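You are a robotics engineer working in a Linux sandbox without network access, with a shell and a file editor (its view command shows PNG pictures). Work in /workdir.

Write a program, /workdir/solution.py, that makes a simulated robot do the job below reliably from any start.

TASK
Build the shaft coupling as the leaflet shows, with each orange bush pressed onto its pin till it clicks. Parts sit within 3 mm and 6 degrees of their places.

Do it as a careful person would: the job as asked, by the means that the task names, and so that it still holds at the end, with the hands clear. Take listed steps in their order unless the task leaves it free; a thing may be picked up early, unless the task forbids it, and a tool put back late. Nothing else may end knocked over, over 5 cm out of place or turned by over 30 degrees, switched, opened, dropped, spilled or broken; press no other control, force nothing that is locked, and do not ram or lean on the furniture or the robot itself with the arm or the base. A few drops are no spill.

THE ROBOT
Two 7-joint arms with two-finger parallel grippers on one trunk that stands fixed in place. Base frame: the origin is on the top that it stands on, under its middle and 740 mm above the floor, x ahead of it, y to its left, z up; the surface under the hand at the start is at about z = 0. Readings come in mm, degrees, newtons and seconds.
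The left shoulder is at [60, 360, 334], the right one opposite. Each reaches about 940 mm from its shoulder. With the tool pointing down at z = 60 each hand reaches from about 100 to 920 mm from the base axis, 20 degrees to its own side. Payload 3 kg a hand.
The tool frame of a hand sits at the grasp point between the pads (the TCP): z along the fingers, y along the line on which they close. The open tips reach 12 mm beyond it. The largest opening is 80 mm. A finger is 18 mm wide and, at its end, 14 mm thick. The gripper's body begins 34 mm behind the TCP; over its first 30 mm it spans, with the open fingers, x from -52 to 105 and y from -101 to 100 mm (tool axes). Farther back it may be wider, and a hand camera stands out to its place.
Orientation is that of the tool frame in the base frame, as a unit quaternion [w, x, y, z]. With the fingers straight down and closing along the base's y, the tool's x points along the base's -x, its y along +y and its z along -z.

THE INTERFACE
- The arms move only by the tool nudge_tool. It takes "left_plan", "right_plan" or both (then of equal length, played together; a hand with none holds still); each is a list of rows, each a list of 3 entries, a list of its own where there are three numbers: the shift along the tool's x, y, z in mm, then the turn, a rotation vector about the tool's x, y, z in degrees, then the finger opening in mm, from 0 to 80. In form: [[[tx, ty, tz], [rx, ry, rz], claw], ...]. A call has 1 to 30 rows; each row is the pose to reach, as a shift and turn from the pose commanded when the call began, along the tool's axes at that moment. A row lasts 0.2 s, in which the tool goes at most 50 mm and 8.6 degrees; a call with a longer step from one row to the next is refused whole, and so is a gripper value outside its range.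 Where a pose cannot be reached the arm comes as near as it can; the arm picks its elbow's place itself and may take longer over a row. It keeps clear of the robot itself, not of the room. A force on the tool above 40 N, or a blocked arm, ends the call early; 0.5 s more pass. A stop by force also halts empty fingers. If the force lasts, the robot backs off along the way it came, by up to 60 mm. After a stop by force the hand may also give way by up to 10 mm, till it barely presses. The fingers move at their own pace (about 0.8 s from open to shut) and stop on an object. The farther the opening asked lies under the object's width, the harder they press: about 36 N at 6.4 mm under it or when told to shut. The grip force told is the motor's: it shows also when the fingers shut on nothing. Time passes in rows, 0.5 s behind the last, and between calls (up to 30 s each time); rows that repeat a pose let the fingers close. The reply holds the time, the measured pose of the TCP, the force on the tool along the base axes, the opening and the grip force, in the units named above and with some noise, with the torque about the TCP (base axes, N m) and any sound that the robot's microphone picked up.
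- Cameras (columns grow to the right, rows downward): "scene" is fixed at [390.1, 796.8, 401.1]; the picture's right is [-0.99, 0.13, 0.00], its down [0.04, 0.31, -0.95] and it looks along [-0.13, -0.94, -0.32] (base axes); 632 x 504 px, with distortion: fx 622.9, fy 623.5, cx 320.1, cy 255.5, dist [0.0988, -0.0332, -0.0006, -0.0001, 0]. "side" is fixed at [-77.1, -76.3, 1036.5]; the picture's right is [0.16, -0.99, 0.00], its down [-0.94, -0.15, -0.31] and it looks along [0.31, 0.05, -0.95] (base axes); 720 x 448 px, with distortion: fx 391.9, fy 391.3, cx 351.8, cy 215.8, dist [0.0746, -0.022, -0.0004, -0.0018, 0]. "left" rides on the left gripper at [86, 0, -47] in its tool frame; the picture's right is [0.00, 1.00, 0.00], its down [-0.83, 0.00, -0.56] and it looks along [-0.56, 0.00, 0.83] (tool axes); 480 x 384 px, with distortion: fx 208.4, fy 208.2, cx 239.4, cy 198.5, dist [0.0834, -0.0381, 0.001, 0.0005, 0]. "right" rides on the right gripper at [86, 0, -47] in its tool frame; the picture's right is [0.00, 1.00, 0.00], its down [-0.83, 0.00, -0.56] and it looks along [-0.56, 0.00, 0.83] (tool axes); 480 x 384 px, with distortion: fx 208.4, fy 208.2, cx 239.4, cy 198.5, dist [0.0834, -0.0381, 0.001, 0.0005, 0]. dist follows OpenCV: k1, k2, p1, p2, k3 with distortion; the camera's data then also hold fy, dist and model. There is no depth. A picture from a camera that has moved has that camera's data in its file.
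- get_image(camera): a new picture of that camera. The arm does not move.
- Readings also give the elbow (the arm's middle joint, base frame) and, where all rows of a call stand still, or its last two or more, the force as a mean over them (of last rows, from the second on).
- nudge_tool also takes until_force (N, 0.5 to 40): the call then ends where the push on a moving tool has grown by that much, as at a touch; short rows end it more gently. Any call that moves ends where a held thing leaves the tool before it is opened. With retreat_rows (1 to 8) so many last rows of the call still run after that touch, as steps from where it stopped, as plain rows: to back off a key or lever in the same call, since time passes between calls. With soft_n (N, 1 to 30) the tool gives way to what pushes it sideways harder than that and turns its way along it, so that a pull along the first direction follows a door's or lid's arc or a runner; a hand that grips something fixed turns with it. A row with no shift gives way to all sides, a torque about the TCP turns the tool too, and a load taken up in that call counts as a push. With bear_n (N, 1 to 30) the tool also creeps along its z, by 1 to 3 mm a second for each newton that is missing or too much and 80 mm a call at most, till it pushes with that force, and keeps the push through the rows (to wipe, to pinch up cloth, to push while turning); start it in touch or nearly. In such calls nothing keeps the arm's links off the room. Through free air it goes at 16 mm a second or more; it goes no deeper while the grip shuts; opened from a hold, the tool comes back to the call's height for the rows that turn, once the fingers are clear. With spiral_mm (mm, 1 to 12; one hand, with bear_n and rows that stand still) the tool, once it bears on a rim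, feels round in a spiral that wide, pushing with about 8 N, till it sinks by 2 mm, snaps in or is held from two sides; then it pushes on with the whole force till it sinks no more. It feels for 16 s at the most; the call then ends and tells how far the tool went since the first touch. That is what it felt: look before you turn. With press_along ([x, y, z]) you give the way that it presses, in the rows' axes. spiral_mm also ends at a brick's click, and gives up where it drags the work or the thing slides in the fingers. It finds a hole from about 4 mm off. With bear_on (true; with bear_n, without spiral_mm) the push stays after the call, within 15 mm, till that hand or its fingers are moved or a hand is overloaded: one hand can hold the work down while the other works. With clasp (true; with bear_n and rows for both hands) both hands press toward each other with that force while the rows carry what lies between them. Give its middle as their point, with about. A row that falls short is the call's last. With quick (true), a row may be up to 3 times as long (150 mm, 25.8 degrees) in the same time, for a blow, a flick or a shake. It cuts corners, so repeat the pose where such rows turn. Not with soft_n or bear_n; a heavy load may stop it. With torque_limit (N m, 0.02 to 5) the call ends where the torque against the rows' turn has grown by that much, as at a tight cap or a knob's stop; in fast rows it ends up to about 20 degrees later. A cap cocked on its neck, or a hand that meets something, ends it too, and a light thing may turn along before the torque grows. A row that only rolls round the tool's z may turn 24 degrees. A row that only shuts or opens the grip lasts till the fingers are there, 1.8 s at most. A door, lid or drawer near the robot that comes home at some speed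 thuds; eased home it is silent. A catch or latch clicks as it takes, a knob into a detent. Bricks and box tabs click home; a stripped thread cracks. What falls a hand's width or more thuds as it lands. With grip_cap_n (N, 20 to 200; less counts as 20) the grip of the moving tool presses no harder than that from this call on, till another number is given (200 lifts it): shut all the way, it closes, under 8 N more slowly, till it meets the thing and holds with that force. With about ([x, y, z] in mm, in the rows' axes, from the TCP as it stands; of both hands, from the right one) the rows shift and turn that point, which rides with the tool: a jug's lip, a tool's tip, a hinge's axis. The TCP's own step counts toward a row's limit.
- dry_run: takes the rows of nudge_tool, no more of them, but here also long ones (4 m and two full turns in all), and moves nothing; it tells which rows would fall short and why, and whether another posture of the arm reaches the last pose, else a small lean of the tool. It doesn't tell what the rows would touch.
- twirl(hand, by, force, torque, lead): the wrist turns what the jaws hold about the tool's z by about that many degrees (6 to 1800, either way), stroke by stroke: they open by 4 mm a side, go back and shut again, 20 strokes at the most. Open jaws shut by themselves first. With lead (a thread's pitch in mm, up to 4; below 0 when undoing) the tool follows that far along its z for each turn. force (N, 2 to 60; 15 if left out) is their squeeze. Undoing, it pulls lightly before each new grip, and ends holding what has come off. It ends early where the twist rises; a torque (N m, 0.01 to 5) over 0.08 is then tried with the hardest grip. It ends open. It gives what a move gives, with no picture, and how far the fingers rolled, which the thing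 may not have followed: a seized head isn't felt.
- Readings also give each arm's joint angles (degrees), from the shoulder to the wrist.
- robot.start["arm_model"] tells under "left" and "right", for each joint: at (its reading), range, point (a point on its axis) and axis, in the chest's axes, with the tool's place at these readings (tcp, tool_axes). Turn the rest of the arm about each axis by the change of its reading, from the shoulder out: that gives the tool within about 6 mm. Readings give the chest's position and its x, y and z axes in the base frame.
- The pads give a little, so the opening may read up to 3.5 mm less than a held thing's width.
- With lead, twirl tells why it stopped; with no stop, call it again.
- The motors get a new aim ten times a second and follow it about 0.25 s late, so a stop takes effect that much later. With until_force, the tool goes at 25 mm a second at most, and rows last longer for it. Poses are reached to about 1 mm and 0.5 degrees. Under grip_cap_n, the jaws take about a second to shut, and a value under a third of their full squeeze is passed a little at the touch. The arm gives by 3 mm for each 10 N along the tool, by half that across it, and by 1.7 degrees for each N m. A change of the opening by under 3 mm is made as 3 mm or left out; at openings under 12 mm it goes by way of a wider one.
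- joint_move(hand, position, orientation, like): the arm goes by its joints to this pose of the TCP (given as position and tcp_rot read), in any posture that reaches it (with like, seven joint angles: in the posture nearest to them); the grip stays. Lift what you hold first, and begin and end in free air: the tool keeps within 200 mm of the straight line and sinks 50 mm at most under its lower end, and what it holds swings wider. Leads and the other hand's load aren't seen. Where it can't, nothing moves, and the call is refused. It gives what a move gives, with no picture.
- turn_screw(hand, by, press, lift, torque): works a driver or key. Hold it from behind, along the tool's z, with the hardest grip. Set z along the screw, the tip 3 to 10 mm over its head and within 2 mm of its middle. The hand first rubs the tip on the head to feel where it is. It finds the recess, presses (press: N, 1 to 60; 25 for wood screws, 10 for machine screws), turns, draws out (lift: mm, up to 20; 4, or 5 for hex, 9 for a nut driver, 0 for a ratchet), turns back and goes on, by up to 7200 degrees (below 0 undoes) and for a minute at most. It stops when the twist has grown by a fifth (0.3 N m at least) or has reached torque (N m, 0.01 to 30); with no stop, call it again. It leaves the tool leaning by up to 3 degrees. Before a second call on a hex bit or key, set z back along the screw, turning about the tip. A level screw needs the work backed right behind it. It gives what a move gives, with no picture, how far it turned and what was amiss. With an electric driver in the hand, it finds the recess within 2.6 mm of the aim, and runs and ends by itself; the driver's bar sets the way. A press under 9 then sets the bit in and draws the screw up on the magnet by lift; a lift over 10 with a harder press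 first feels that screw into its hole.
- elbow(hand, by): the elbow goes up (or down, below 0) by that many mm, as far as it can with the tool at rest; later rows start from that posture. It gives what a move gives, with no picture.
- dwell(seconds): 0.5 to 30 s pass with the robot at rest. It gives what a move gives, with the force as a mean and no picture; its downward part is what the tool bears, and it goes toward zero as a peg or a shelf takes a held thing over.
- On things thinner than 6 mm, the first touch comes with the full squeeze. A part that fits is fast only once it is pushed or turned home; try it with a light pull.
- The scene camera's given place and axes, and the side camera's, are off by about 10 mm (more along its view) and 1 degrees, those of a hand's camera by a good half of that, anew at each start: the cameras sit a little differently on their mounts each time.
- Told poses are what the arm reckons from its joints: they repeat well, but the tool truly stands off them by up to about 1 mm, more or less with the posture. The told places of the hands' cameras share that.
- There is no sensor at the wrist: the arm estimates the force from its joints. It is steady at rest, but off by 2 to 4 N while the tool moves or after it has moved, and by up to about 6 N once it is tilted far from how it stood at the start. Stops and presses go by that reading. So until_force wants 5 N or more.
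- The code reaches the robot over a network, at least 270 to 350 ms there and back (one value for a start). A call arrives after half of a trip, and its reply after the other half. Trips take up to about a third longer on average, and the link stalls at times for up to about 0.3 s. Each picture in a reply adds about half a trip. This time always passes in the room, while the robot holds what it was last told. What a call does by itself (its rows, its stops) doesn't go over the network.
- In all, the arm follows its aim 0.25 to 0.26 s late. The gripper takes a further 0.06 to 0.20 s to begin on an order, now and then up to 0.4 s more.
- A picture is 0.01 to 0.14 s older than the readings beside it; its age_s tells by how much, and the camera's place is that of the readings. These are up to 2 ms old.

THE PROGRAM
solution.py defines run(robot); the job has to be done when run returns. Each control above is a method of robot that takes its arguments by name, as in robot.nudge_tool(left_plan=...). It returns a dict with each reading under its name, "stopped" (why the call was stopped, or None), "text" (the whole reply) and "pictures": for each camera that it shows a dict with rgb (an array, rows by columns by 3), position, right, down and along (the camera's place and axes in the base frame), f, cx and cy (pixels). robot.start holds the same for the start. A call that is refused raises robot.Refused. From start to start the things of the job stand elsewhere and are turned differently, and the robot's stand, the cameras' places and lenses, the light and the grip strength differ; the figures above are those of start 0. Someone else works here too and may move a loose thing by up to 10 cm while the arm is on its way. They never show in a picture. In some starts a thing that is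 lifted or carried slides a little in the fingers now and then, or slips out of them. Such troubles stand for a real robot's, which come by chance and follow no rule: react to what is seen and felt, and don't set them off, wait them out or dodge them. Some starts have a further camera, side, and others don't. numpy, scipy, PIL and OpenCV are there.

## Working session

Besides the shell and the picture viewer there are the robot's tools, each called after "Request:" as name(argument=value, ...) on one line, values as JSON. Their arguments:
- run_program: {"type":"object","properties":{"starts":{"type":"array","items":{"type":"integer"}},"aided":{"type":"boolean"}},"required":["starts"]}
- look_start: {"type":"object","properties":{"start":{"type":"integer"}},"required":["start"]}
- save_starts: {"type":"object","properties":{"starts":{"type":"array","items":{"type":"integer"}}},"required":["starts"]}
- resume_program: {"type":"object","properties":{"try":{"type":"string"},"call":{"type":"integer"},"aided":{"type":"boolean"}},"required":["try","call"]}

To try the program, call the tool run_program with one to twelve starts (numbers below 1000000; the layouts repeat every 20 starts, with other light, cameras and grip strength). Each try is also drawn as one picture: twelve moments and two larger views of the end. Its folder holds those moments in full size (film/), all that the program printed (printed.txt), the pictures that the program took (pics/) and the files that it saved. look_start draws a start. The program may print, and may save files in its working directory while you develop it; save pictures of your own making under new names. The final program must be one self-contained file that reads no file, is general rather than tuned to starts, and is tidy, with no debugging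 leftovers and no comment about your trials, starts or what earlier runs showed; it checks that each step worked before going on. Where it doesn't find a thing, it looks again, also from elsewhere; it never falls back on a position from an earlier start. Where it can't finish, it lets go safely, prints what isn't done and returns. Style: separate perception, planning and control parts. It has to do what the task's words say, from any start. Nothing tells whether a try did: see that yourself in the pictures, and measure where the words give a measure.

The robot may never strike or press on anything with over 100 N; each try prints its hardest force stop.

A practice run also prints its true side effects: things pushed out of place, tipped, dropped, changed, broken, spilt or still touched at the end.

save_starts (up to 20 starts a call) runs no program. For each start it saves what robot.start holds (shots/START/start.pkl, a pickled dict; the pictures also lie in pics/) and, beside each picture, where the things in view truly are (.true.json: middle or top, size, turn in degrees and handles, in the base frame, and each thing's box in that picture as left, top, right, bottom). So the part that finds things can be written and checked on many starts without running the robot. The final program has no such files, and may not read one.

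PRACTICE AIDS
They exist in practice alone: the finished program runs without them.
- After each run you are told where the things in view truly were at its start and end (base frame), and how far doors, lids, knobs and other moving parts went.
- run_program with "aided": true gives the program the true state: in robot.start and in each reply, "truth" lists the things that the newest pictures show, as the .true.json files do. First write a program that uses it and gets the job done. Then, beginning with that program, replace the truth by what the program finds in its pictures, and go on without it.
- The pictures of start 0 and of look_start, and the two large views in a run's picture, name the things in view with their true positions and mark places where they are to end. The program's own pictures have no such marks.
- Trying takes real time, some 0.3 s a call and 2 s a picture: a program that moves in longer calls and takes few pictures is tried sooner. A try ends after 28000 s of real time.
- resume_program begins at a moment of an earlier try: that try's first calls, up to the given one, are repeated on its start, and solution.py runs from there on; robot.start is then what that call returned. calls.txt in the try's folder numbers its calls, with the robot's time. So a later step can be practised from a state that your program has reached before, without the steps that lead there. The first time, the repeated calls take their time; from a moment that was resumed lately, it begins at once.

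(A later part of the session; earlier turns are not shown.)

```bash
cd /workdir; ls; wc -l src/*.py
```

```text
dev.py
lib0.py
mont.py
pics
runs
shots
solution.py
src
start0
t1.py
t10.py
t2.py
t3.py
t4.py
t5.py
t6.py
t7.py
t8.py
t9.py
t_cal.py
t_crop.py
t_kin.py
t_show.py
truth.py
v
x1.py
x2.py
x3.py
x4.py
x5.py
x_collect.py
x_ranked.py
   16 src/00_head.py
   65 src/10_geometry.py
   90 src/11_solids.py
  105 src/12_parts.py
   18 src/13_bench.py
  132 src/20_view.py
  188 src/21_fit.py
  208 src/22_find.py
   88 src/23_scene.py
   64 src/30_kin.py
   39 src/32_body.py
  126 src/33_motion.py
  194 src/34_grasp.py
 1333 total
```

```bash
cd /workdir; cat src/00_head.py src/10_geometry.py src/11_solids.py src/12_parts.py src/13_bench.py
```

```text
"""Builds the pin-and-bush shaft coupling of the leaflet.

Order of work: brass ring over the spigot, six drive pins, six bushes pressed
till they click, upper half over the bushes, line-up bar through both halves.

The file has four parts: geometry, perception, planning and control.
Lengths are in mm, forces in N, and angles in radians unless a name says "deg".
"""
from dataclasses import dataclass, field, replace

import cv2
import numpy as np
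from scipy import ndimage
from scipy.sparse.csgraph import dijkstra
from scipy.spatial.transform import Rotation

# =============================================================================
# Geometry
# =============================================================================

HANDS = ("left", "right")
UP = np.array([0.0, 0.0, 1.0])
DOWN_POSE = np.diag([-1.0, 1.0, -1.0])


def unit(v):
    v = np.asarray(v, float)
    return v / np.maximum(np.linalg.norm(v, axis=-1, keepdims=True), 1e-12)


def wrap(angle, period=2 * np.pi):
    return (angle + period / 2) % period - period / 2


def axis_turn(angle, axis):
    """Rotation matrices about x (0), y (1) or z (2), for any array of angles."""
    angle = np.asarray(angle, float)
    i, j = (axis + 1) % 3, (axis + 2) % 3
    out = np.zeros(angle.shape + (3, 3))
    out[..., axis, axis] = 1
    out[..., i, i] = out[..., j, j] = np.cos(angle)
    out[..., j, i] = np.sin(angle)
    out[..., i, j] = -out[..., j, i]
    return out


def rotvec_matrix(vector):
    return Rotation.from_rotvec(vector).as_matrix()


def matrix_rotvec(matrix):
    return Rotation.from_matrix(matrix).as_rotvec()


def tool_pose(yaw=0.0, pitch=0.0):
    """Fingers down, turned about the vertical; pitch above 0 lowers the camera's side."""
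    return axis_turn(yaw, 2) @ axis_turn(-np.asarray(pitch, float), 1) @ DOWN_POSE


def yaw_of(rot):
    return np.arctan2(-rot[0, 1], rot[1, 1])


def frame_along(axis):
    """A rotation whose z is the given axis: the shortest turn from the vertical."""
    cross = np.cross(UP, axis)
    sine = np.linalg.norm(cross)
    if sine < 1e-9:
        return np.eye(3) if axis[2] > 0 else np.diag([1.0, -1.0, -1.0])
    return rotvec_matrix(cross / sine * np.arctan2(sine, axis[2]))


def heading(angle):
    angle = np.asarray(angle, float)
    return np.stack([np.cos(angle), np.sin(angle), np.zeros_like(angle)], -1)




def yaw_about_z(rot):
    return np.arctan2(rot[1, 0], rot[0, 0])

class Convex:
    """The space behind a set of planes (point, outward normal)."""

    def __init__(self, planes, centre=(0, 0, 0), reach=np.inf):
        self.normals = unit([normal for _, normal in planes])
        self.offsets = np.einsum("ij,ij->i", self.normals, np.array([p for p, _ in planes], float))
        self.centre, self.reach = np.asarray(centre, float), reach

    def distance(self, points):
        return (points @ self.normals.T - self.offsets).max(-1)

    def crossing(self, eye, rays, margin=0.0):
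        """Where each line eye + t * ray enters and leaves the solid, as values of t."""
        slope = rays @ self.normals.T
        t = (self.offsets + margin - self.normals @ eye) / np.where(np.abs(slope) < 1e-9, 1e-9, slope)
        return np.where(slope <= -1e-9, t, -np.inf).max(-1), np.where(slope > -1e-9, t, np.inf).min(-1)


class Box(Convex):
    """An upright box."""

    def __init__(self, centre, size, z_range, yaw=0.0):
        centre = np.array([centre[0], centre[1], np.mean(z_range)])
        self.half = np.array([size[0], size[1], z_range[1] - z_range[0]]) / 2
        self.rot = axis_turn(yaw, 2)
        planes = [(centre + s * half * axis, s * axis) for half, axis in zip(self.half, self.rot.T) for s in (-1, 1)]
        super().__init__(planes, centre, np.linalg.norm(self.half))

    def distance(self, points):
        out = np.abs((points - self.centre) @ self.rot) - self.half
        return np.linalg.norm(np.maximum(out, 0), axis=-1) + np.minimum(out.max(-1), 0)


class Cylinder:
    """A flat-ended cylinder between two points."""

    def __init__(self, a, b, radius):
        a, b = np.asarray(a, float), np.asarray(b, float)
        self.centre, self.axis = (a + b) / 2, unit(b - a)
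        self.half, self.radius = np.linalg.norm(b - a) / 2, radius
        self.reach = np.hypot(self.half, radius)

    def distance(self, points):
        offset = points - self.centre
        along = offset @ self.axis
        side = np.sqrt(np.maximum((offset ** 2).sum(-1) - along ** 2, 0)) - self.radius
        end = np.abs(along) - self.half
        return np.hypot(np.maximum(side, 0), np.maximum(end, 0)) + np.minimum(np.maximum(side, end), 0)

    def crossing(self, eye, rays, margin=0.0):
        offset = eye - self.centre
        height, climb = offset @ self.axis, rays @ self.axis
        a = np.maximum((rays ** 2).sum(-1) - climb ** 2, 1e-9)
        b = rays @ offset - climb * height
        square = b * b - a * (offset @ offset - height ** 2 - (self.radius + margin) ** 2)
        root = np.sqrt(np.maximum(square, 0))
        climb = np.where(np.abs(climb) < 1e-9, 1e-9, climb)
        middle, span = -height / climb, (self.half + margin) / np.abs(climb)
        enter = np.where(square > 0, np.maximum((-b - root) / a, middle - span), np.inf)
        return enter, np.minimum((root - b) / a, middle + span)


def clearance(solids, points, radii=0.0, horizon=80.0):
    """Least gap between the solids and each set of spheres (..., n, 3), up to the horizon."""
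    flat = points.reshape(-1, 3)
    slack = horizon + np.max(radii)
    low, high = flat.min(0) - slack, flat.max(0) + slack
    gap = np.full(points.shape[:-2], horizon)
    for solid in solids:
        if np.all(solid.centre + solid.reach > low) and np.all(solid.centre - solid.reach < high):
            gap = np.minimum(gap, (solid.distance(points) - radii).min(-1))
    return gap


def shadowed(solids, eye, points, margin=0.0, depth=1.0):
    """Which points (n, 3) have one of the solids between them and the eye."""
    hidden = np.zeros(len(points), bool)
    if len(points) == 0 or len(solids) == 0:
        return hidden
    rays = points - eye
    middle = unit(rays.mean(0))
    spread = np.arccos(np.clip(unit(rays) @ middle, -1, 1)).max()
    towards = np.array([solid.centre for solid in solids]) - eye
    size = (np.array([solid.reach for solid in solids]) + 2 * abs(margin)) / np.linalg.norm(towards, axis=1)
    apart = np.arccos(np.clip(unit(towards) @ middle, -1, 1))
    for index in np.flatnonzero((size >= 1) | (apart < spread + np.arcsin(np.minimum(size, 1)))):
        enter, leave = solids[index].crossing(eye, rays, margin)
        hidden |= (enter < leave) & (enter < depth) & (leave > 0)
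    return hidden

@dataclass(frozen=True)
class Shape:
    """A turned part: its sections (radius, from, to) along its axis, from its foot up."""

    material: str
    sections: tuple
    bevel: float = 1.0
    bore: float = 0.0
    holes: float = 0.0

    @property
    def height(self):
        return self.sections[-1][2]

    @property
    def radius(self):
        return max(radius for radius, _, _ in self.sections)


SHAPES = {
    "lower half": Shape("steel", ((50.0, 0.0, 50.0),), holes=6.0),
    "ring": Shape("brass", ((21.0, 0.0, 8.0),), bevel=0.4, bore=15.0),
    "pin": Shape("dark", ((6.0, 0.0, 15.0), (8.5, 15.0, 22.0), (4.0, 22.0, 40.0)), bevel=1.2),
    "bush": Shape("orange", ((9.5, 0.0, 18.0),), bevel=1.4, bore=4.3),
    "upper half": Shape("steel", ((49.5, 0.0, 18.0), (20.5, 18.0, 44.0)), bore=9.8, holes=10.1),
    "bar": Shape("dark", ((9.5, 0.0, 75.0), (15.0, 75.0, 93.0))),
}
HOLE_CIRCLE, HOLE_PITCH = 34.75, np.pi / 3
STEPS = {"ring": 1, "pin": 6, "bush": 6, "upper half": 1, "bar": 1}
# Height of each part's foot when it is home, and how far above that it first meets its seat.
SEATS = {"ring": (50.0, 3.0), "pin": (35.0, 15.0), "bush": (57.0, 18.0), "upper half": (58.0, 17.0), "bar": (27.0, 75.0)}
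LEAFLET_SIZE = (420.0, 195.0, 268.0)
TAB_HEIGHT, PLATE_HEIGHT, BOLT_HEIGHT, BOLT_INSET = 7.0, 9.0, 16.0, 11.0


@dataclass(eq=False)
class Part:
    """A part with the place of its foot; the z of its frame is its axis."""

    kind: str
    place: np.ndarray
    rot: np.ndarray

    @property
    def shape(self):
        return SHAPES[self.kind]

    @property
    def axis(self):
        return self.rot[:, 2]

    @property
    def middle(self):
        return self.along(self.shape.height / 2)

    @property
    def upright(self):
        return self.axis[2] > np.cos(np.radians(20))

    def along(self, height):
        return self.place + height * self.axis

    def to_base(self, points):
        return self.place + points @ self.rot.T

    def holes(self):
        """The middles of a coupling half's six holes, on the top of its flange."""
        return self.to_base(HOLE_CIRCLE * heading(np.arange(6) * HOLE_PITCH) + self.shape.sections[0][2] * UP)

    def solids(self):
        if self.kind == "ring":
            corners = self.to_base(18.3 * heading(np.linspace(0, 2 * np.pi, 11)) + 4 * UP)
            return [Cylinder(1.1 * a - 0.1 * b, 1.1 * b - 0.1 * a, 4.2) for a, b in zip(corners, corners[1:])]
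        return [Cylinder(self.along(a), self.along(b), radius) for radius, a, b in self.shape.sections]

    def moved(self, shift=np.zeros(3), turn=np.eye(3), pivot=None):
        pivot = self.middle if pivot is None else pivot
        return Part(self.kind, pivot + shift + turn @ (self.place - pivot), turn @ self.rot)

    def in_frame_of(self, place, rot):
        """The part in the frame of a tool at that pose."""
        return Part(self.kind, (self.place - place) @ rot, rot.T @ self.rot)

    def seen_from(self, place, rot):
        """The reverse: a part given in the tool frame, in the base frame."""
        return Part(self.kind, place + rot @ self.place, rot @ self.rot)


def standing(kind, place, yaw=0.0):
    return Part(kind, np.array(place, float), axis_turn(yaw, 2))


def lying(kind, place, bearing):
    """A part at rest on its side, its middle above a place and its axis along a bearing."""
    shape = SHAPES[kind]
    foot = shape.sections[0][0]
    rise = max(np.arctan2(radius - foot, start) for radius, start, _ in shape.sections)
    axis = np.cos(rise) * heading(bearing) + np.sin(rise) * UP
    back = shape.height / 2 * np.cos(rise) * heading(bearing)
    return Part(kind, np.asarray(place, float) - back + foot * np.cos(rise) * UP, frame_along(axis))


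def solids_of(parts):
    return [solid for part in parts for solid in part.solids()]

# The parts of the robot that do not move: the two arm bases and the camera mast.
MAST = [Cylinder([-8, 0, 0], [-8, 0, 70], 58), Box([-22, 0], [200, 60], (66, 94)),
        Cylinder([-10, 0, 80], [-150, 0, 900], 24), Box([-150, 0], [260, 300], (820, 1100))]


def arm_base(shoulder):
    x, y, z = shoulder
    return [Cylinder([x, y, 0], [x, y, z], 66), Cylinder([x, y, 0], [x, y, 60], 80),
            Box([x - 75, y], [160, 194], (0, 25)), Box([x - 65, y], [130, 150], (0, 140))]


TABLE = Convex([([0, 0, 0], UP)])
WALL = Convex([([740, 0, 0], [-1, 0, 0])])
# No loose part stands higher than this; a travelling hand keeps above it.
ABOVE_PARTS = Convex([([0, 0, 96], UP)])
# Holds the leaflet wherever it stands, until it has been seen.
LEAFLET_ZONE = Convex([([400, 0, 0], [-1, 0, 0.6]), ([0, 0, 268], UP)])
```

```bash
cd /workdir; cat src/20_view.py src/21_fit.py
```

```text
# =============================================================================
# Perception
# =============================================================================


def ramp(value, low, high):
    """0 at low, 1 at high, linear between."""
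    return np.clip((value - low) / (high - low), 0, 1)


def against_mat(rgb):
    """The picture divided by the mat's local colour, which takes out light and colour cast."""
    picture = rgb.astype(np.float32) + 4
    small = cv2.resize(picture, None, fx=0.125, fy=0.125, interpolation=cv2.INTER_AREA)
    tint = np.log(small[..., ::2] / small[..., 1:2])
    green = (tint[..., 0] < -0.12) & (tint[..., 1] < 0.2) & (tint[..., 1] < -0.6 * tint[..., 0])
    if green.sum() < 20:
        green[:] = True
    usual = np.median(tint[green], 0)
    weight = (np.abs(tint - usual).max(-1) < 0.1) & green
    weight = (weight if weight.sum() >= 20 else green).astype(np.float32)
    overall = (small * weight[..., None]).sum((0, 1)) / weight.sum()
    total = cv2.GaussianBlur(small * weight[..., None], (0, 0), 4) + 0.01 * overall
    mat = total / (cv2.GaussianBlur(weight, (0, 0), 4)[..., None] + 0.01)
    return picture / cv2.resize(mat, rgb.shape[1::-1], interpolation=cv2.INTER_LINEAR)


def colour_maps(rgb):
    """Per material, how surely each pixel shows it (0 to 1), and a channel that has its edges."""
    relative = against_mat(rgb)
    r, g, b = cv2.split(cv2.GaussianBlur(relative, (0, 0), 0.7))
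    red, blue = np.log((r + 0.08) / (g + 0.08)), np.log((b + 0.08) / (g + 0.08))
    strength, hue = np.hypot(red, blue), np.degrees(np.arctan2(-blue, red))
    plain = ramp(blue, 0.3, 0.2) * ramp(blue, -0.4, -0.25) * ramp(red, 0.65, 0.5)
    evidence = {
        "mat": ramp(np.abs(red), 0.2, 0.12) * ramp(np.abs(blue), 0.2, 0.12) * ramp(g, 0.45, 0.6),
        "dark": ramp(g - 1.1 * np.clip(red, 0, 0.3), 0.66, 0.48) * plain,
        "orange": ramp(strength, 0.5, 0.68) * ramp(np.abs(hue - 22), 21, 15),
        "brass": ramp(strength, 0.4, 0.58) * ramp(np.abs(hue - 62), 23, 17),
        "steel": ramp(r, 1.05, 1.35) * ramp(red, 0.1, 0.2) * plain,
    }
    r, g, b = cv2.split(relative)
    edges = {"dark": 0.3 * r - g - 0.3 * b, "orange": 0.4 * (r - g) - 0.8 * b,
             "brass": 0.2 * (r + g) - 1.1 * b, "steel": 0.5 * r}
    return evidence, edges


def finger_solids(place, rot, opening):
    """The two fingers, each as a tip and a widening root."""
    solids = []
    for side in (-1, 1):
        inner = opening / 2
        for (z0, y0, x0), (z1, y1, x1) in (((12, 14, 9), (-7, 16, 9.5)), ((-7, 16, 9.5), (-40, 35, 12))):
            planes = [([0, inner, z0], [0, -1, 0]), ([0, 0, z0], [0, 0, 1]), ([0, 0, z1], [0, 0, -1]),
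                      ([0, inner + y0, z0], [0, z0 - z1, y1 - y0]),
                      ([x0, 0, z0], [z0 - z1, 0, x1 - x0]), ([-x0, 0, z0], [z1 - z0, 0, x1 - x0])]
            axes = rot * [1, side, 1]
            solids.append(Convex([(place + axes @ p, axes @ n) for p, n in planes],
                                 place + axes @ [0, inner + y1 / 2, (z0 + z1) / 2], 28))
    return solids


class Mount:
    """Where a hand's camera sits in the tool frame: first as told, then as measured."""

    def __init__(self, picture, place, rot):
        self.told = rot.T @ picture_axes(picture)
        self.turn = self.told.copy()
        self.offset = rot.T @ (np.asarray(picture["position"]) - place)


def picture_axes(picture):
    axes = np.stack([picture["right"], picture["down"], picture["along"]], 1)
    return Rotation.from_matrix(axes).as_matrix()


class View:
    """One picture of a hand camera, with the pose it was taken from."""

    def __init__(self, picture, mount, place, opening):
        self.mount, self.place = mount, np.asarray(place, float)
        self.rot = picture_axes(picture) @ mount.told.T
        self.in_the_way = finger_solids(self.place, self.rot, opening)
        self.focal = np.array([picture["f"], picture.get("fy", picture["f"])])
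        self.middle = np.array([picture["cx"], picture["cy"]])
        self.lens = picture.get("dist", np.zeros(5))
        self.size = np.array(picture["rgb"].shape[1::-1])
        self.evidence, self.edges = colour_maps(picture["rgb"])

    @property
    def eye(self):
        return self.place + self.rot @ self.mount.offset

    @property
    def axes(self):
        return self.rot @ self.mount.turn

    def distort(self, flat):
        k1, k2, p1, p2, k3 = self.lens
        x, y = flat[..., 0], flat[..., 1]
        square = np.minimum(x * x + y * y, 2.4)
        gain = 1 + square * (k1 + square * (k2 + square * k3))
        return np.stack([x * gain + 2 * p1 * x * y + p2 * (square + 2 * x * x),
                         y * gain + 2 * p2 * x * y + p1 * (square + 2 * y * y)], -1)

    def project(self, points):
        local = (points - self.eye) @ self.axes
        flat = np.clip(local[..., :2] / np.maximum(local[..., 2:], 1e-3), -5, 5)
        return self.distort(flat) * self.focal + self.middle

    def on_plane(self, pixels, height):
        """The points at a height that the pixels look at."""
        wanted = (pixels - self.middle) / self.focal
        flat = wanted
        for _ in range(6):
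            flat = flat + wanted - self.distort(flat)
        rays = np.concatenate([flat, np.ones_like(flat[..., :1])], -1) @ self.axes.T
        return self.eye + rays * (height - self.eye[2]) / np.minimum(rays[..., 2:], -0.02)

    def in_frame(self, pixels, border=3):
        return np.all((pixels > border) & (pixels < self.size - 1 - border), -1)

    def sees(self, points, solids=(), margin=1.5):
        """Which points are in the picture and behind neither the hand nor the solids."""
        seen = self.in_frame(self.project(points))
        seen[seen] = ~shadowed(self.in_the_way + list(solids), self.eye, points[seen], margin)
        return seen

    @staticmethod
    def sample(channel, pixels):
        return ndimage.map_coordinates(channel, [pixels[..., 1], pixels[..., 0]], order=1, mode="nearest")

def silhouette(part, eye, grow=0.0):
    """Points of a part's outline as seen from the eye, with their tangents and outward normals."""
    shape = part.shape
    shown = []
    for radius, low, high in shape.sections[-1:] if part.kind == "bar" else shape.sections:
        inner = max(low, shape.bevel), min(high, shape.height - shape.bevel)
        shown.append((radius + grow, inner[0] - grow, inner[1] + grow))
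        if inner != (low, high) and grow == 0:
            shown.append((radius - shape.bevel, low, high))
    eye_local = (eye - part.place) @ part.rot
    out = []
    for radius, low, high in shown:
        radial = heading(np.linspace(0, 2 * np.pi, int(16 + 1.2 * radius), endpoint=False))
        facing = radial @ eye_local > radius
        for height, sign in ((low, -1), (high, 1)):
            rim = radial[facing != (sign * (eye_local[2] - height) > 0)]
            out.append([radius * rim + height * UP, np.cross(UP, rim), rim + sign * UP])
        if np.hypot(*eye_local[:2]) > radius:
            grazing = np.arccos(radius / np.hypot(*eye_local[:2])) * np.array([-1, 1])
            sides = heading(np.arctan2(eye_local[1], eye_local[0]) + grazing)
            heights = np.linspace(low, high, int((high - low) / 3) + 3)[1:-1]
            sides, heights = np.repeat(sides, len(heights), 0), np.tile(heights, 2)[:, None]
            out.append([radius * sides + heights * UP, np.tile(UP, (len(sides), 1)), sides])
    points, tangents, normals = (np.concatenate(column) @ part.rot.T for column in zip(*out))
    points += part.place
    own = [Cylinder(part.along(a), part.along(b), r) for r, a, b in shown]
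    keep = ~shadowed(own, eye, points + 0.3 * unit(normals), depth=np.inf)
    return points[keep], tangents[keep], normals[keep]


def face_rims(part, eye, grow=0.0):
    """As silhouette, for the rims on a part's upper faces: of its holes, bore and outside."""
    shape = part.shape
    circles = [(np.array([0, 0, top]), radius + grow, 1) for radius, _, top in shape.sections]
    if shape.bore:
        circles.append((np.array([0, 0, shape.height]), shape.bore - grow, -1))
    if shape.holes:
        circles += [(centre, shape.holes - grow, -1) for centre in (part.holes() - part.place) @ part.rot]
    out = []
    for centre, radius, sign in circles:
        radial = heading(np.linspace(0, 2 * np.pi, int(14 + radius), endpoint=False))
        out.append([centre + radius * radial, np.cross(UP, radial), sign * radial])
    points, tangents, normals = (np.concatenate(column) @ part.rot.T for column in zip(*out))
    points += part.place
    flange = (points - part.place) @ part.axis < shape.height - 1
    keep = ~(flange & shadowed(part.solids()[1:], eye, points, 1.5))
    return points[keep], tangents[keep], normals[keep]


def outline(part, eye, grow=0.0):
    """The edges by which a part is known. Steel sides mirror the mat, so are left out."""
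    return (face_rims if part.shape.material == "steel" else silhouette)(part, eye, grow)


def likeness(part, views, solids):
    """How well a part explains the pictures (1 at best), and how many whole views of it that rests on."""
    total = weight = 0.0
    for view in views:
        if not view.in_frame(view.project(part.middle), -20):
            continue
        inner, outer = outline(part, view.eye, -2.0)[0], outline(part, view.eye, 3.0)[0]
        seen_in, seen_out = view.sees(inner, solids), view.sees(outer, solids)
        share = min(seen_in.mean(), seen_out.mean())
        if share > 0.25:
            evidence = view.evidence[part.shape.material]
            fill = view.sample(evidence, view.project(inner[seen_in])).mean()
            leak = view.sample(evidence, view.project(outer[seen_out])).mean()
            total += share * (fill - leak)
            weight += share
    return total / max(weight, 1e-9), weight


def edge_misses(part, view, solids, reach):
    """Outline points, how far (px) the picture's edge lies outside each, and its change per mm moved."""
    points, tangents, normals = outline(part, view.eye)
    seen = view.sees(points, solids, 2.5)
    points, tangents, normals = points[seen], tangents[seen], normals[seen]
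    pixels = view.project(points)
    slopes = (view.project(points[:, None] + 0.1 * np.eye(3)) - pixels[:, None]) / 0.1
    across = unit(np.einsum("ni,nij->nj", tangents, slopes)[:, ::-1] * [1, -1])
    gains = np.einsum("nij,nj->ni", slopes, across)
    sign = np.sign((gains * normals).sum(1))[:, None]
    steps = np.arange(-reach - 1.5, reach + 1.6, 0.25)
    profile = view.sample(view.edges[part.shape.material], pixels[:, None] + (sign * across)[:, None] * steps[:, None])
    fall = -4 * ndimage.gaussian_filter1d(profile, 2.5, axis=1, order=1)
    best = 5 + (fall * np.exp(-0.25 * (steps / reach) ** 2))[:, 5:-5].argmax(1)
    before, peak, after = (fall[np.arange(len(best)), best + k] for k in (-1, 0, 1))
    misses = steps[best] + 0.25 * np.clip(0.5 * (before - after) / np.minimum(before - 2 * peak + after, -1e-6), -1, 1)
    found = (peak > 0.05) & (peak >= before) & (peak >= after)
    return points[found], misses[found], (sign * gains)[found]


def robust_step(slopes, misses, sigmas, drift):
    """The change of the unknowns that best removes the misses, given their spreads and drift so far."""
    prior = 1 / np.square(sigmas)
    weights = np.ones(len(misses))
    for scale in (2.0, 1.0, 0.6, 0.45, 0.45):
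        weighted = slopes.T * weights
        step = np.linalg.solve(weighted @ slopes + np.diag(prior), weighted @ misses - prior * drift)
        weights = 1 / (1 + ((misses - slopes @ step) / scale) ** 2)
    return step


def twist_slopes(points, gains, pivot, basis):
    """How the misses change with a shift along, and a turn about, each axis of the basis."""
    return np.hstack([gains @ basis, np.cross(points - pivot, gains) @ basis])


ON_TABLE = (20, 20, 1e-4, 1e-6, 1e-6, 0.5)
RESTING = (20, 20, 0.4, 1e-6, 1e-6, 0.5)
LEVEL = (20, 20, 20, 1e-6, 1e-6, 0.5)
FREE = (20, 20, 20, 0.3, 0.3, 0.3)


def fit_group(parts, views, solids, sigmas=ON_TABLE, reaches=(4, 3, 2), basis=np.eye(3), pivot=None):
    """The parts moved as one onto their edges in the views; sigmas say how freely they shift and turn."""
    views = [view for view in views if view.in_frame(view.project(parts[0].middle), -30)]
    sigmas, drift = np.r_[sigmas, [0.3] * len(parts)], np.zeros(6 + len(parts))
    for reach in reaches if views else ():
        centre = parts[0].middle if pivot is None else pivot
        slopes, misses = [], []
        for index, part in enumerate(parts):
            others = list(solids) + solids_of(other for other in parts if other is not part)
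            for view in views:
                points, miss, gains = edge_misses(part, view, others, reach)
                # Blur and shadow thicken each part all round by an unknown amount.
                thicker = np.tile(np.arange(len(parts)) == index, (len(miss), 1))
                slopes.append(np.c_[twist_slopes(points, gains, centre, basis), thicker])
                misses.append(miss)
        step = robust_step(np.concatenate(slopes), np.concatenate(misses), sigmas, drift)
        parts = [part.moved(basis @ step[:3], rotvec_matrix(basis @ step[3:6]), centre) for part in parts]
        drift[:6] += step[:6]
    return parts


def fit_part(part, *args, **options):
    return fit_group([part], *args, **options)[0]


def fit_held(held, view, solids):
    """A held part (in the tool frame) as a view shows it; it is taken to slide mainly downward."""
    part = held.seen_from(view.place, view.rot)
    slides = [part.moved(-drop * UP) for drop in np.arange(-2, 16, 2.0)]
    part = max(slides, key=lambda slid: likeness(slid, [view], solids)[0] - 0.01 * np.linalg.norm(slid.place - part.place))
    basis = axis_turn(yaw_of(view.rot), 2)
    sigmas = (2, 2, 5, 0.01, 0.05, 0.1) if held.shape.holes else (0.03, 0.1, 5, 1e-4, 0.003, 1e-4)
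    part = fit_part(part, [view], solids, sigmas, basis=basis, pivot=view.place)
    return part.in_frame_of(view.place, view.rot), likeness(part, [view], solids)[0]


def calibrate(mount, sightings):
    """Corrects a camera's mount so that all views show the lower half in one place; returns that.

    Each sighting is a view, the lower half as that view alone puts it, and how
    far (mm) the arm's own reckoning of its place may be off against the first view.
    """
    flange = sightings[0][1]
    yaw = yaw_about_z(flange.rot)
    flange = standing(flange.kind, [*flange.place[:2], 0], yaw)
    marks = [view.project(standing(own.kind, own.place, yaw + wrap(yaw_about_z(own.rot) - yaw, HOLE_PITCH)).holes())
             for view, own, _ in sightings]
    sigmas = np.r_[[8] * 3, [0.02] * 3, 50, 50, 0.01, 1e-6, 1e-6, 1, np.repeat([s for _, _, s in sightings], 3)]
    drift = np.zeros(len(sigmas))
    for reach in (0, 0, 0, 4, 3, 2, 2):
        slopes, misses = [], []
        for index, (view, _, _) in enumerate(sightings):
            own = slice(12 + 3 * index, 15 + 3 * index)
            seen = flange.moved(drift[own])
            points, miss, gains = edge_misses(seen, view, (), reach) if reach else point_misses(seen.holes(), view, marks[index])
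            rows = np.zeros((len(miss), len(sigmas)))
            rows[:, :6] = -twist_slopes(points, gains, view.eye, view.rot)
            rows[:, 6:12] = twist_slopes(points, gains, flange.place, np.eye(3))
            rows[:, own] = gains
            slopes.append(rows)
            misses.append(miss)
        step = robust_step(np.concatenate(slopes), np.concatenate(misses), sigmas, drift)
        mount.offset, mount.turn = mount.offset + step[:3], rotvec_matrix(step[3:6]) @ mount.turn
        flange = flange.moved(step[6:9], rotvec_matrix(step[9:12]), flange.place)
        drift += step
    return flange


def point_misses(points, view, targets):
    """As edge_misses, for points whose places in the picture are known."""
    pixels = view.project(points)
    slopes = (view.project(points[:, None] + 0.1 * np.eye(3)) - pixels[:, None]) / 0.1
    return np.repeat(points, 2, 0), (targets - pixels).ravel(), slopes.transpose(0, 2, 1).reshape(-1, 3)
```

```bash
cd /workdir; cat src/22_find.py src/23_scene.py
```

```text
# The part of the bench that is searched, as a grid of points 2 mm apart.
CELL = 2.0
BENCH = np.stack(np.meshgrid(np.arange(-40, 720, CELL), np.arange(-620, 620, CELL), [0.0], indexing="ij"), -1)[:, :, 0]


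def top_down(view, channel, height):
    """A channel of a view as it falls on the bench grid at a height, and where the view sees that."""
    pixels = view.project(BENCH + height * UP).astype(np.float32)
    coarse = BENCH[::3, ::3] + height * UP
    seen = view.in_frame(pixels[::3, ::3])
    seen[seen] = ~shadowed(view.in_the_way, view.eye, coarse[seen], 6)
    seen = cv2.erode(seen.astype(np.uint8), np.ones((3, 3))).repeat(3, 0).repeat(3, 1)[:len(BENCH), :BENCH.shape[1]]
    return cv2.remap(channel, pixels, None, cv2.INTER_LINEAR), seen > 0


def match_half(kind, view, solids):
    """The coupling half that matches one view best, by its bright face with six holes, and its score."""
    shape = SHAPES[kind]
    face, seen = top_down(view, view.evidence["steel"], shape.sections[0][2])
    face = np.where(seen, face, 0.5).astype(np.float32)
    grid = np.stack(np.mgrid[-30:31, -30:31], -1) * CELL
    radius = np.linalg.norm(grid, axis=-1)
    around = (radius > shape.radius + 3) & (radius < shape.radius + 9)
    yaws, scores = np.arange(6) * HOLE_PITCH / 6, []
    for yaw in yaws:
        holes = HOLE_CIRCLE * heading(yaw + np.arange(6) * HOLE_PITCH)[:, :2]
        to_hole = np.linalg.norm(grid[:, :, None] - holes, axis=-1).min(-1) - shape.holes
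        metal, hole = (to_hole > 1.5) & (radius > 24) & (radius < shape.radius - 2), to_hole < -1
        scores.append(cv2.filter2D(face, -1, metal / metal.sum() - 0.65 * hole / hole.sum() - 0.35 * around / around.sum()))
    best = np.max(scores, 0)
    peaks = np.argwhere((best == cv2.dilate(best, np.ones((21, 21)))) & (best > 0.45))
    found = []
    for i, j in peaks:
        part = standing(kind, BENCH[i, j], yaws[np.argmax([score[i, j] for score in scores])])
        if view.sees(part.holes(), solids).sum() >= 4:
            part = fit_part(part, [view], solids, LEVEL, (6, 4, 3, 2))
            found.append((likeness(part, [view], solids), part))
    return max(((score * min(1, weight / 0.7), part) for (score, weight), part in found),
               key=lambda entry: entry[0], default=(0.0, None))


def mean_map(views, material, height):
    """A material's evidence on the bench grid, averaged over the views; NaN where none sees."""
    total = count = 0.0
    for view in views:
        value, seen = top_down(view, view.evidence[material], height)
        total, count = total + value * seen, count + seen
    return np.where(count > 0, total / np.maximum(count, 1), np.nan)


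def patches(mask, width):
    """The grid points of each connected patch of a mask that is at least so wide (mm)."""
    kernel = np.ones((int(width / CELL) | 1,) * 2)
    count, labels = cv2.connectedComponents(cv2.morphologyEx(mask.astype(np.uint8), cv2.MORPH_OPEN, kernel))
    return [BENCH[labels == label] for label in range(1, count)]


def box_around(points, height):
    centre, size, angle = cv2.minAreaRect(points[:, :2].astype(np.float32))
    return Box(centre, np.array(size) + CELL, (0, height), np.radians(angle))


def covered(solids, height, margin):
    """The cells of the bench grid that lie within the solids, at a height."""
    return clearance(solids, (BENCH + height * UP)[:, :, None]) < margin


def find_leaflet(views, solids):
    """The leaflet's easel as a wedge, from the long straight edge where it hides the mat."""
    width, depth, height = LEAFLET_SIZE
    mat = mean_map(views, "mat", 1)
    hidden = cv2.morphologyEx(((mat < 0.3) & ~covered(solids, 5, 10)).astype(np.uint8), cv2.MORPH_OPEN, np.ones((21, 21))) > 0
    before = np.roll(cv2.blur(np.nan_to_num(mat), (1, 9)), 6, 0) > 0.6
    front = BENCH[hidden & ~np.roll(hidden, 1, 0) & before]
    best = front[:0]
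    for bearing in np.radians(np.arange(-40, 40.1, 0.5)):
        ahead = front @ heading(bearing)
        counts, bins = np.histogram(ahead, np.arange(0, 1000, 2.0))
        line = front[np.abs(ahead - bins[np.convolve(counts, [1, 1, 1], "same").argmax()] - 1) < 3]
        best = line if len(line) > len(best) else best
    if len(best) * CELL < 0.4 * width:
        return None
    back = unit([1, -np.polyfit(best[:, 1], best[:, 0], 1)[0], 0])
    side = np.cross(UP, back)
    across = best @ side
    across = across[np.abs(across - np.median(across)) < 0.7 * width]
    half = width / 2 + abs(width - np.ptp(across)) / 2
    foot = back * ((best @ back).mean() - 3) + side * (across.min() + across.max()) / 2
    return Convex([(foot, depth * UP - height * back), (foot + depth * back, back), (height * UP, UP), (foot, -UP),
                   (foot + half * side, side), (foot - half * side, -side)],
                  foot + depth / 2 * back + height / 2 * UP, np.linalg.norm([half, depth / 2, height / 2]))


def top_height(points, views):
    """The height at which the views agree best on the pattern of a pale thing's top."""
    heights, spreads = np.arange(8, 61, 2.0), []
    for height in heights:
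        at = points + height * UP
        values = np.array([np.where(v.sees(at), v.sample(v.evidence["steel"], v.project(at)), np.nan) for v in views])
        values = values[:, np.isfinite(values).sum(0) > 1]
        spreads.append(np.nanvar(values, 0).mean() if values.size else 0.0)
    return heights[::-1][np.argmin(spreads[::-1])]


def find_furniture(views, flange, solids):
    """Boxes around what is fixed to the bench: the pale blocks, their tabs and the fixture's plate."""
    mat = mean_map(views, "mat", 4)
    near = np.linalg.norm(BENCH - flange.place, axis=-1)
    pale = (mean_map(views, "steel", 4) > 0.7) & (mat < 0.08) & ~covered(solids + flange.solids(), 4, 25)
    pale = ndimage.binary_fill_holes(pale)
    inside = cv2.dilate((mat > 0.5).astype(np.uint8), np.ones((5, 5))) > 0
    inside = ndimage.binary_fill_holes(inside)
    bodies = [p for p in patches(pale & inside, 34) if len(p) * CELL ** 2 < 200 ** 2]
    boxes = [box_around(points, top_height(points[::3], views) + 2) for points in bodies]
    boxes += [box_around(points, TAB_HEIGHT) for points in patches(pale & inside & ~covered(boxes, 4, 1), 9)
              if clearance(boxes, points) < 6]
    for points in patches((mat < 0.45) & (near < 110) & ~covered(boxes + solids, 4, 2), 40):
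        if np.linalg.norm(points - flange.place, axis=1).min() < 40:
            plate = box_around(points, PLATE_HEIGHT)
            corners = [plate.centre * [1, 1, 0] + plate.rot @ ((plate.half - BOLT_INSET) * [i, j, 0]) for i in (-1, 1) for j in (-1, 1)]
            boxes += [plate] + [Cylinder(c, c + BOLT_HEIGHT * UP, 8) for c in corners]
    return boxes


def blobs(view, kind, solids):
    """The pixels of each patch on the mat that could be a part of a kind and no known solid accounts for."""
    shape = SHAPES[kind]
    mask = cv2.morphologyEx((view.evidence[shape.material] > 0.5).astype(np.uint8), cv2.MORPH_OPEN, np.ones((2, 2)))
    pixels = np.argwhere(mask)[:, ::-1]
    known = pixels[shadowed(view.in_the_way + solids, view.eye, view.on_plane(pixels, 0), 2.5)]
    mask[known[:, 1], known[:, 0]] = 0
    _, labels, stats, _ = cv2.connectedComponentsWithStats(mask)
    found = []
    for label in np.flatnonzero(stats[1:, cv2.CC_STAT_AREA] > 20) + 1:
        blob = (labels == label).astype(np.uint8)
        pixels = np.argwhere(blob)[:, ::-1].astype(float)
        scale = (view.on_plane(pixels.mean(0), shape.height / 2) - view.eye) @ view.axes[:, 2] / view.focal[0]
        length = np.ptp(pixels, axis=0).max() * scale
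        around = np.argwhere(cv2.dilate(blob, np.ones((15, 15))) > cv2.dilate(blob, np.ones((9, 9))))[:, ::-1]
        around = around[~shadowed(view.in_the_way + solids, view.eye, view.on_plane(around, 0), 2.5)]
        if (len(pixels) * scale ** 2 > shape.radius ** 2 and length < 3 * max(shape.height, shape.radius)
                and len(around) and view.evidence["mat"][around[:, 1], around[:, 0]].mean() > 0.6):
            found.append(pixels)
    return found


def guesses(kind, view, pixels, floor):
    """Poses at rest on a floor in which a part would give a blob: standing first, then lying."""
    shape = SHAPES[kind]
    _, low, high = shape.sections[-1] if kind == "bar" else (0, 0, shape.height)
    centre = view.on_plane(pixels.mean(0), floor + (low + high) / 2)
    yield standing(kind, [*centre[:2], floor])
    if kind == "ring":
        return
    points = view.on_plane(pixels, floor + shape.radius)[:, :2]
    longest = np.linalg.eigh(np.cov(points.T))[1][:, 1]
    for turn in {"pin": (0, 180), "bush": (0, 45, 90, 135), "bar": range(0, 360, 30)}[kind]:
        bearing = np.arctan2(longest[1], longest[0]) + np.radians(turn)
        back = (low + high - shape.height) / 2 * heading(bearing)
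        yield lying(kind, np.array([*points.mean(0), floor]) - back, bearing)


def mat_around(part, views, solids):
    """The share of the bench around a part that shows as mat, in the view where it is greatest."""
    ring = part.middle * [1, 1, 0] + (part.shape.height / 2 + 25) * heading(np.arange(24) * np.pi / 12)
    shares = [0.0]
    for view in views:
        seen = view.sees(ring, solids + part.solids())
        if seen.sum() > 5:
            shares.append(view.sample(view.evidence["mat"], view.project(ring[seen])).mean())
    return max(shares)


def best_guess(kind, view, pixels, views, solids):
    """The pose that explains a blob best in all views, with its score."""
    best = (0.0, None)
    for part in guesses(kind, view, pixels, 0.0):
        if likeness(part, [view], solids)[0] > 0.15:
            part = fit_part(fit_part(part, [view], solids, reaches=(5, 3)), views, solids, RESTING)
            score, weight = likeness(part, views, solids)
            score *= min(1.0, weight / 0.8) * min(1.0, mat_around(part, views, solids) / 0.85)
            if score > best[0] and clearance(solids, part.middle[None]) > 2:
                best = (score, part)
            if best[0] > 0.85:
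                break
    return best


def find_parts(kind, views, solids, least=0.55):
    """The parts of a kind that the views show outside the known solids, the surest first."""
    if kind == "upper half":
        matches = [match_half(kind, view, solids)[1] for view in views]
        fitted = [fit_part(part, views, solids, RESTING) for part in matches if part is not None]
        scored = [(likeness(part, views, solids)[0], part) for part in fitted]
    else:
        scored, sure = [], []
        for view in views:
            for pixels in blobs(view, kind, solids + solids_of(sure)):
                score, part = best_guess(kind, view, pixels, views, solids + solids_of(sure))
                scored.append((score, part))
                if score > 0.8:
                    sure.append(part)
    found = []
    for score, part in sorted((entry for entry in scored if entry[0] > least), key=lambda entry: -entry[0]):
        if all(np.linalg.norm(part.middle - other.middle) > 1.5 * part.shape.radius for other in found):
            found.append(part)
    return found

class Scene:
    """What is known of the bench: its furniture, the loose parts and the coupling so far."""

    SEARCH_ORDER = ("upper half", "ring", "bush", "bar", "pin")

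    def __init__(self, robot_solids):
        self.robot_solids = robot_solids
        self.leaflet, self.furniture = None, []
        self.built, self.loose = [], []

    @property
    def flange(self):
        return self.built[0]

    def fitted(self, kind):
        return [part for part in self.built if part.kind == kind]

    def solids(self, *without):
        """All that can hide a part or be in the hand's way, but for the given parts."""
        parts = [part for part in self.built + self.loose if part not in without]
        return self.robot_solids + [self.leaflet] * bool(self.leaflet) + self.furniture + solids_of(parts)

    def room(self):
        """What a travelling arm keeps clear of."""
        return [ABOVE_PARTS, WALL, self.leaflet or LEAFLET_ZONE] + solids_of(self.built[-2:])

    def missing(self):
        """The kinds of which fewer parts are known than the coupling takes."""
        return [kind for kind, count in STEPS.items() if sum(p.kind == kind for p in self.built + self.loose) < count]

    def furnish(self, views):
        """Finds the leaflet and the fixed things; tells whether the leaflet was seen."""
        self.leaflet = find_leaflet(views, self.robot_solids + self.flange.solids())
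        self.furniture = []
        self.loose = find_parts("upper half", views, self.solids())[:1]
        self.furniture = find_furniture(views, self.flange, self.solids(self.flange))
        return self.leaflet is not None

    def gone(self, part, views):
        """Whether the views show that a loose part is no longer where it was."""
        others = self.solids(part)
        score, weight = likeness(part, views, others)
        if weight < 0.6 or score > 0.6:
            return False
        found = fit_part(part, views, others)
        return likeness(found, views, others)[0] < 0.5 or np.linalg.norm(found.middle - part.middle) > 5

    def differs(self, view):
        """Whether a part has left, or come to, the bench near the hand."""
        def near(part):
            return np.hypot(*(part.middle - view.place)[:2]) < 170

        return (any(self.gone(part, [view]) for part in self.loose if near(part))
                or any(near(part) for kind in self.SEARCH_ORDER if len(self.fitted(kind)) < STEPS[kind]
                       for part in find_parts(kind, [view], self.solids(), 0.75)))

    def update(self, views):
        """Forgets the loose parts that have gone and takes in those that are new."""
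        self.loose = [part for part in self.loose if not self.gone(part, views)]
        for kind in self.SEARCH_ORDER:
            if len(self.fitted(kind)) < STEPS[kind]:
                self.loose += find_parts(kind, views, self.solids(), 0.55 if kind in self.missing() else 0.75)

    def measure_coupling(self, views):
        """Fits the coupling as built so far to close views, in the reckoning of the arm that took them."""
        level = [part.moved(-self.flange.place[2] * UP) for part in self.built]
        self.built = fit_group(level, views, self.solids(*self.built), (3, 3, 0.5, 1e-6, 1e-6, 0.05))

    def seats(self, kind):
        """The poses in which the next part of a kind would be home."""
        flange, height = self.flange, SEATS[kind][0]
        if kind == "pin":
            centres = flange.holes()
        elif kind == "bush":
            centres = [pin.place for pin in self.fitted("pin")]
        else:
            centres = [(self.fitted("upper half") or [flange])[0].place]
        taken = [part.place for part in self.fitted(kind)]
        return [standing(kind, [x, y, flange.place[2] + height], yaw_about_z(flange.rot))
                for x, y, _ in centres if all(np.hypot(x - p[0], y - p[1]) > 10 for p in taken)]

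    def free_places(self, kind, near):
        """Poses on open mat where a part can be stood, the best first."""
        grid = BENCH[100:260:10, 130:490:10].reshape(-1, 1, 3)
        gap = clearance(self.solids(), grid + 6 * UP, horizon=110.0) - SHAPES[kind].radius
        cost = np.linalg.norm(grid[:, 0] - near, axis=1) - 4 * gap + 1e3 * (gap < 35)
        return [standing(kind, grid[index, 0]) for index in np.argsort(cost)[:40:8]]
```

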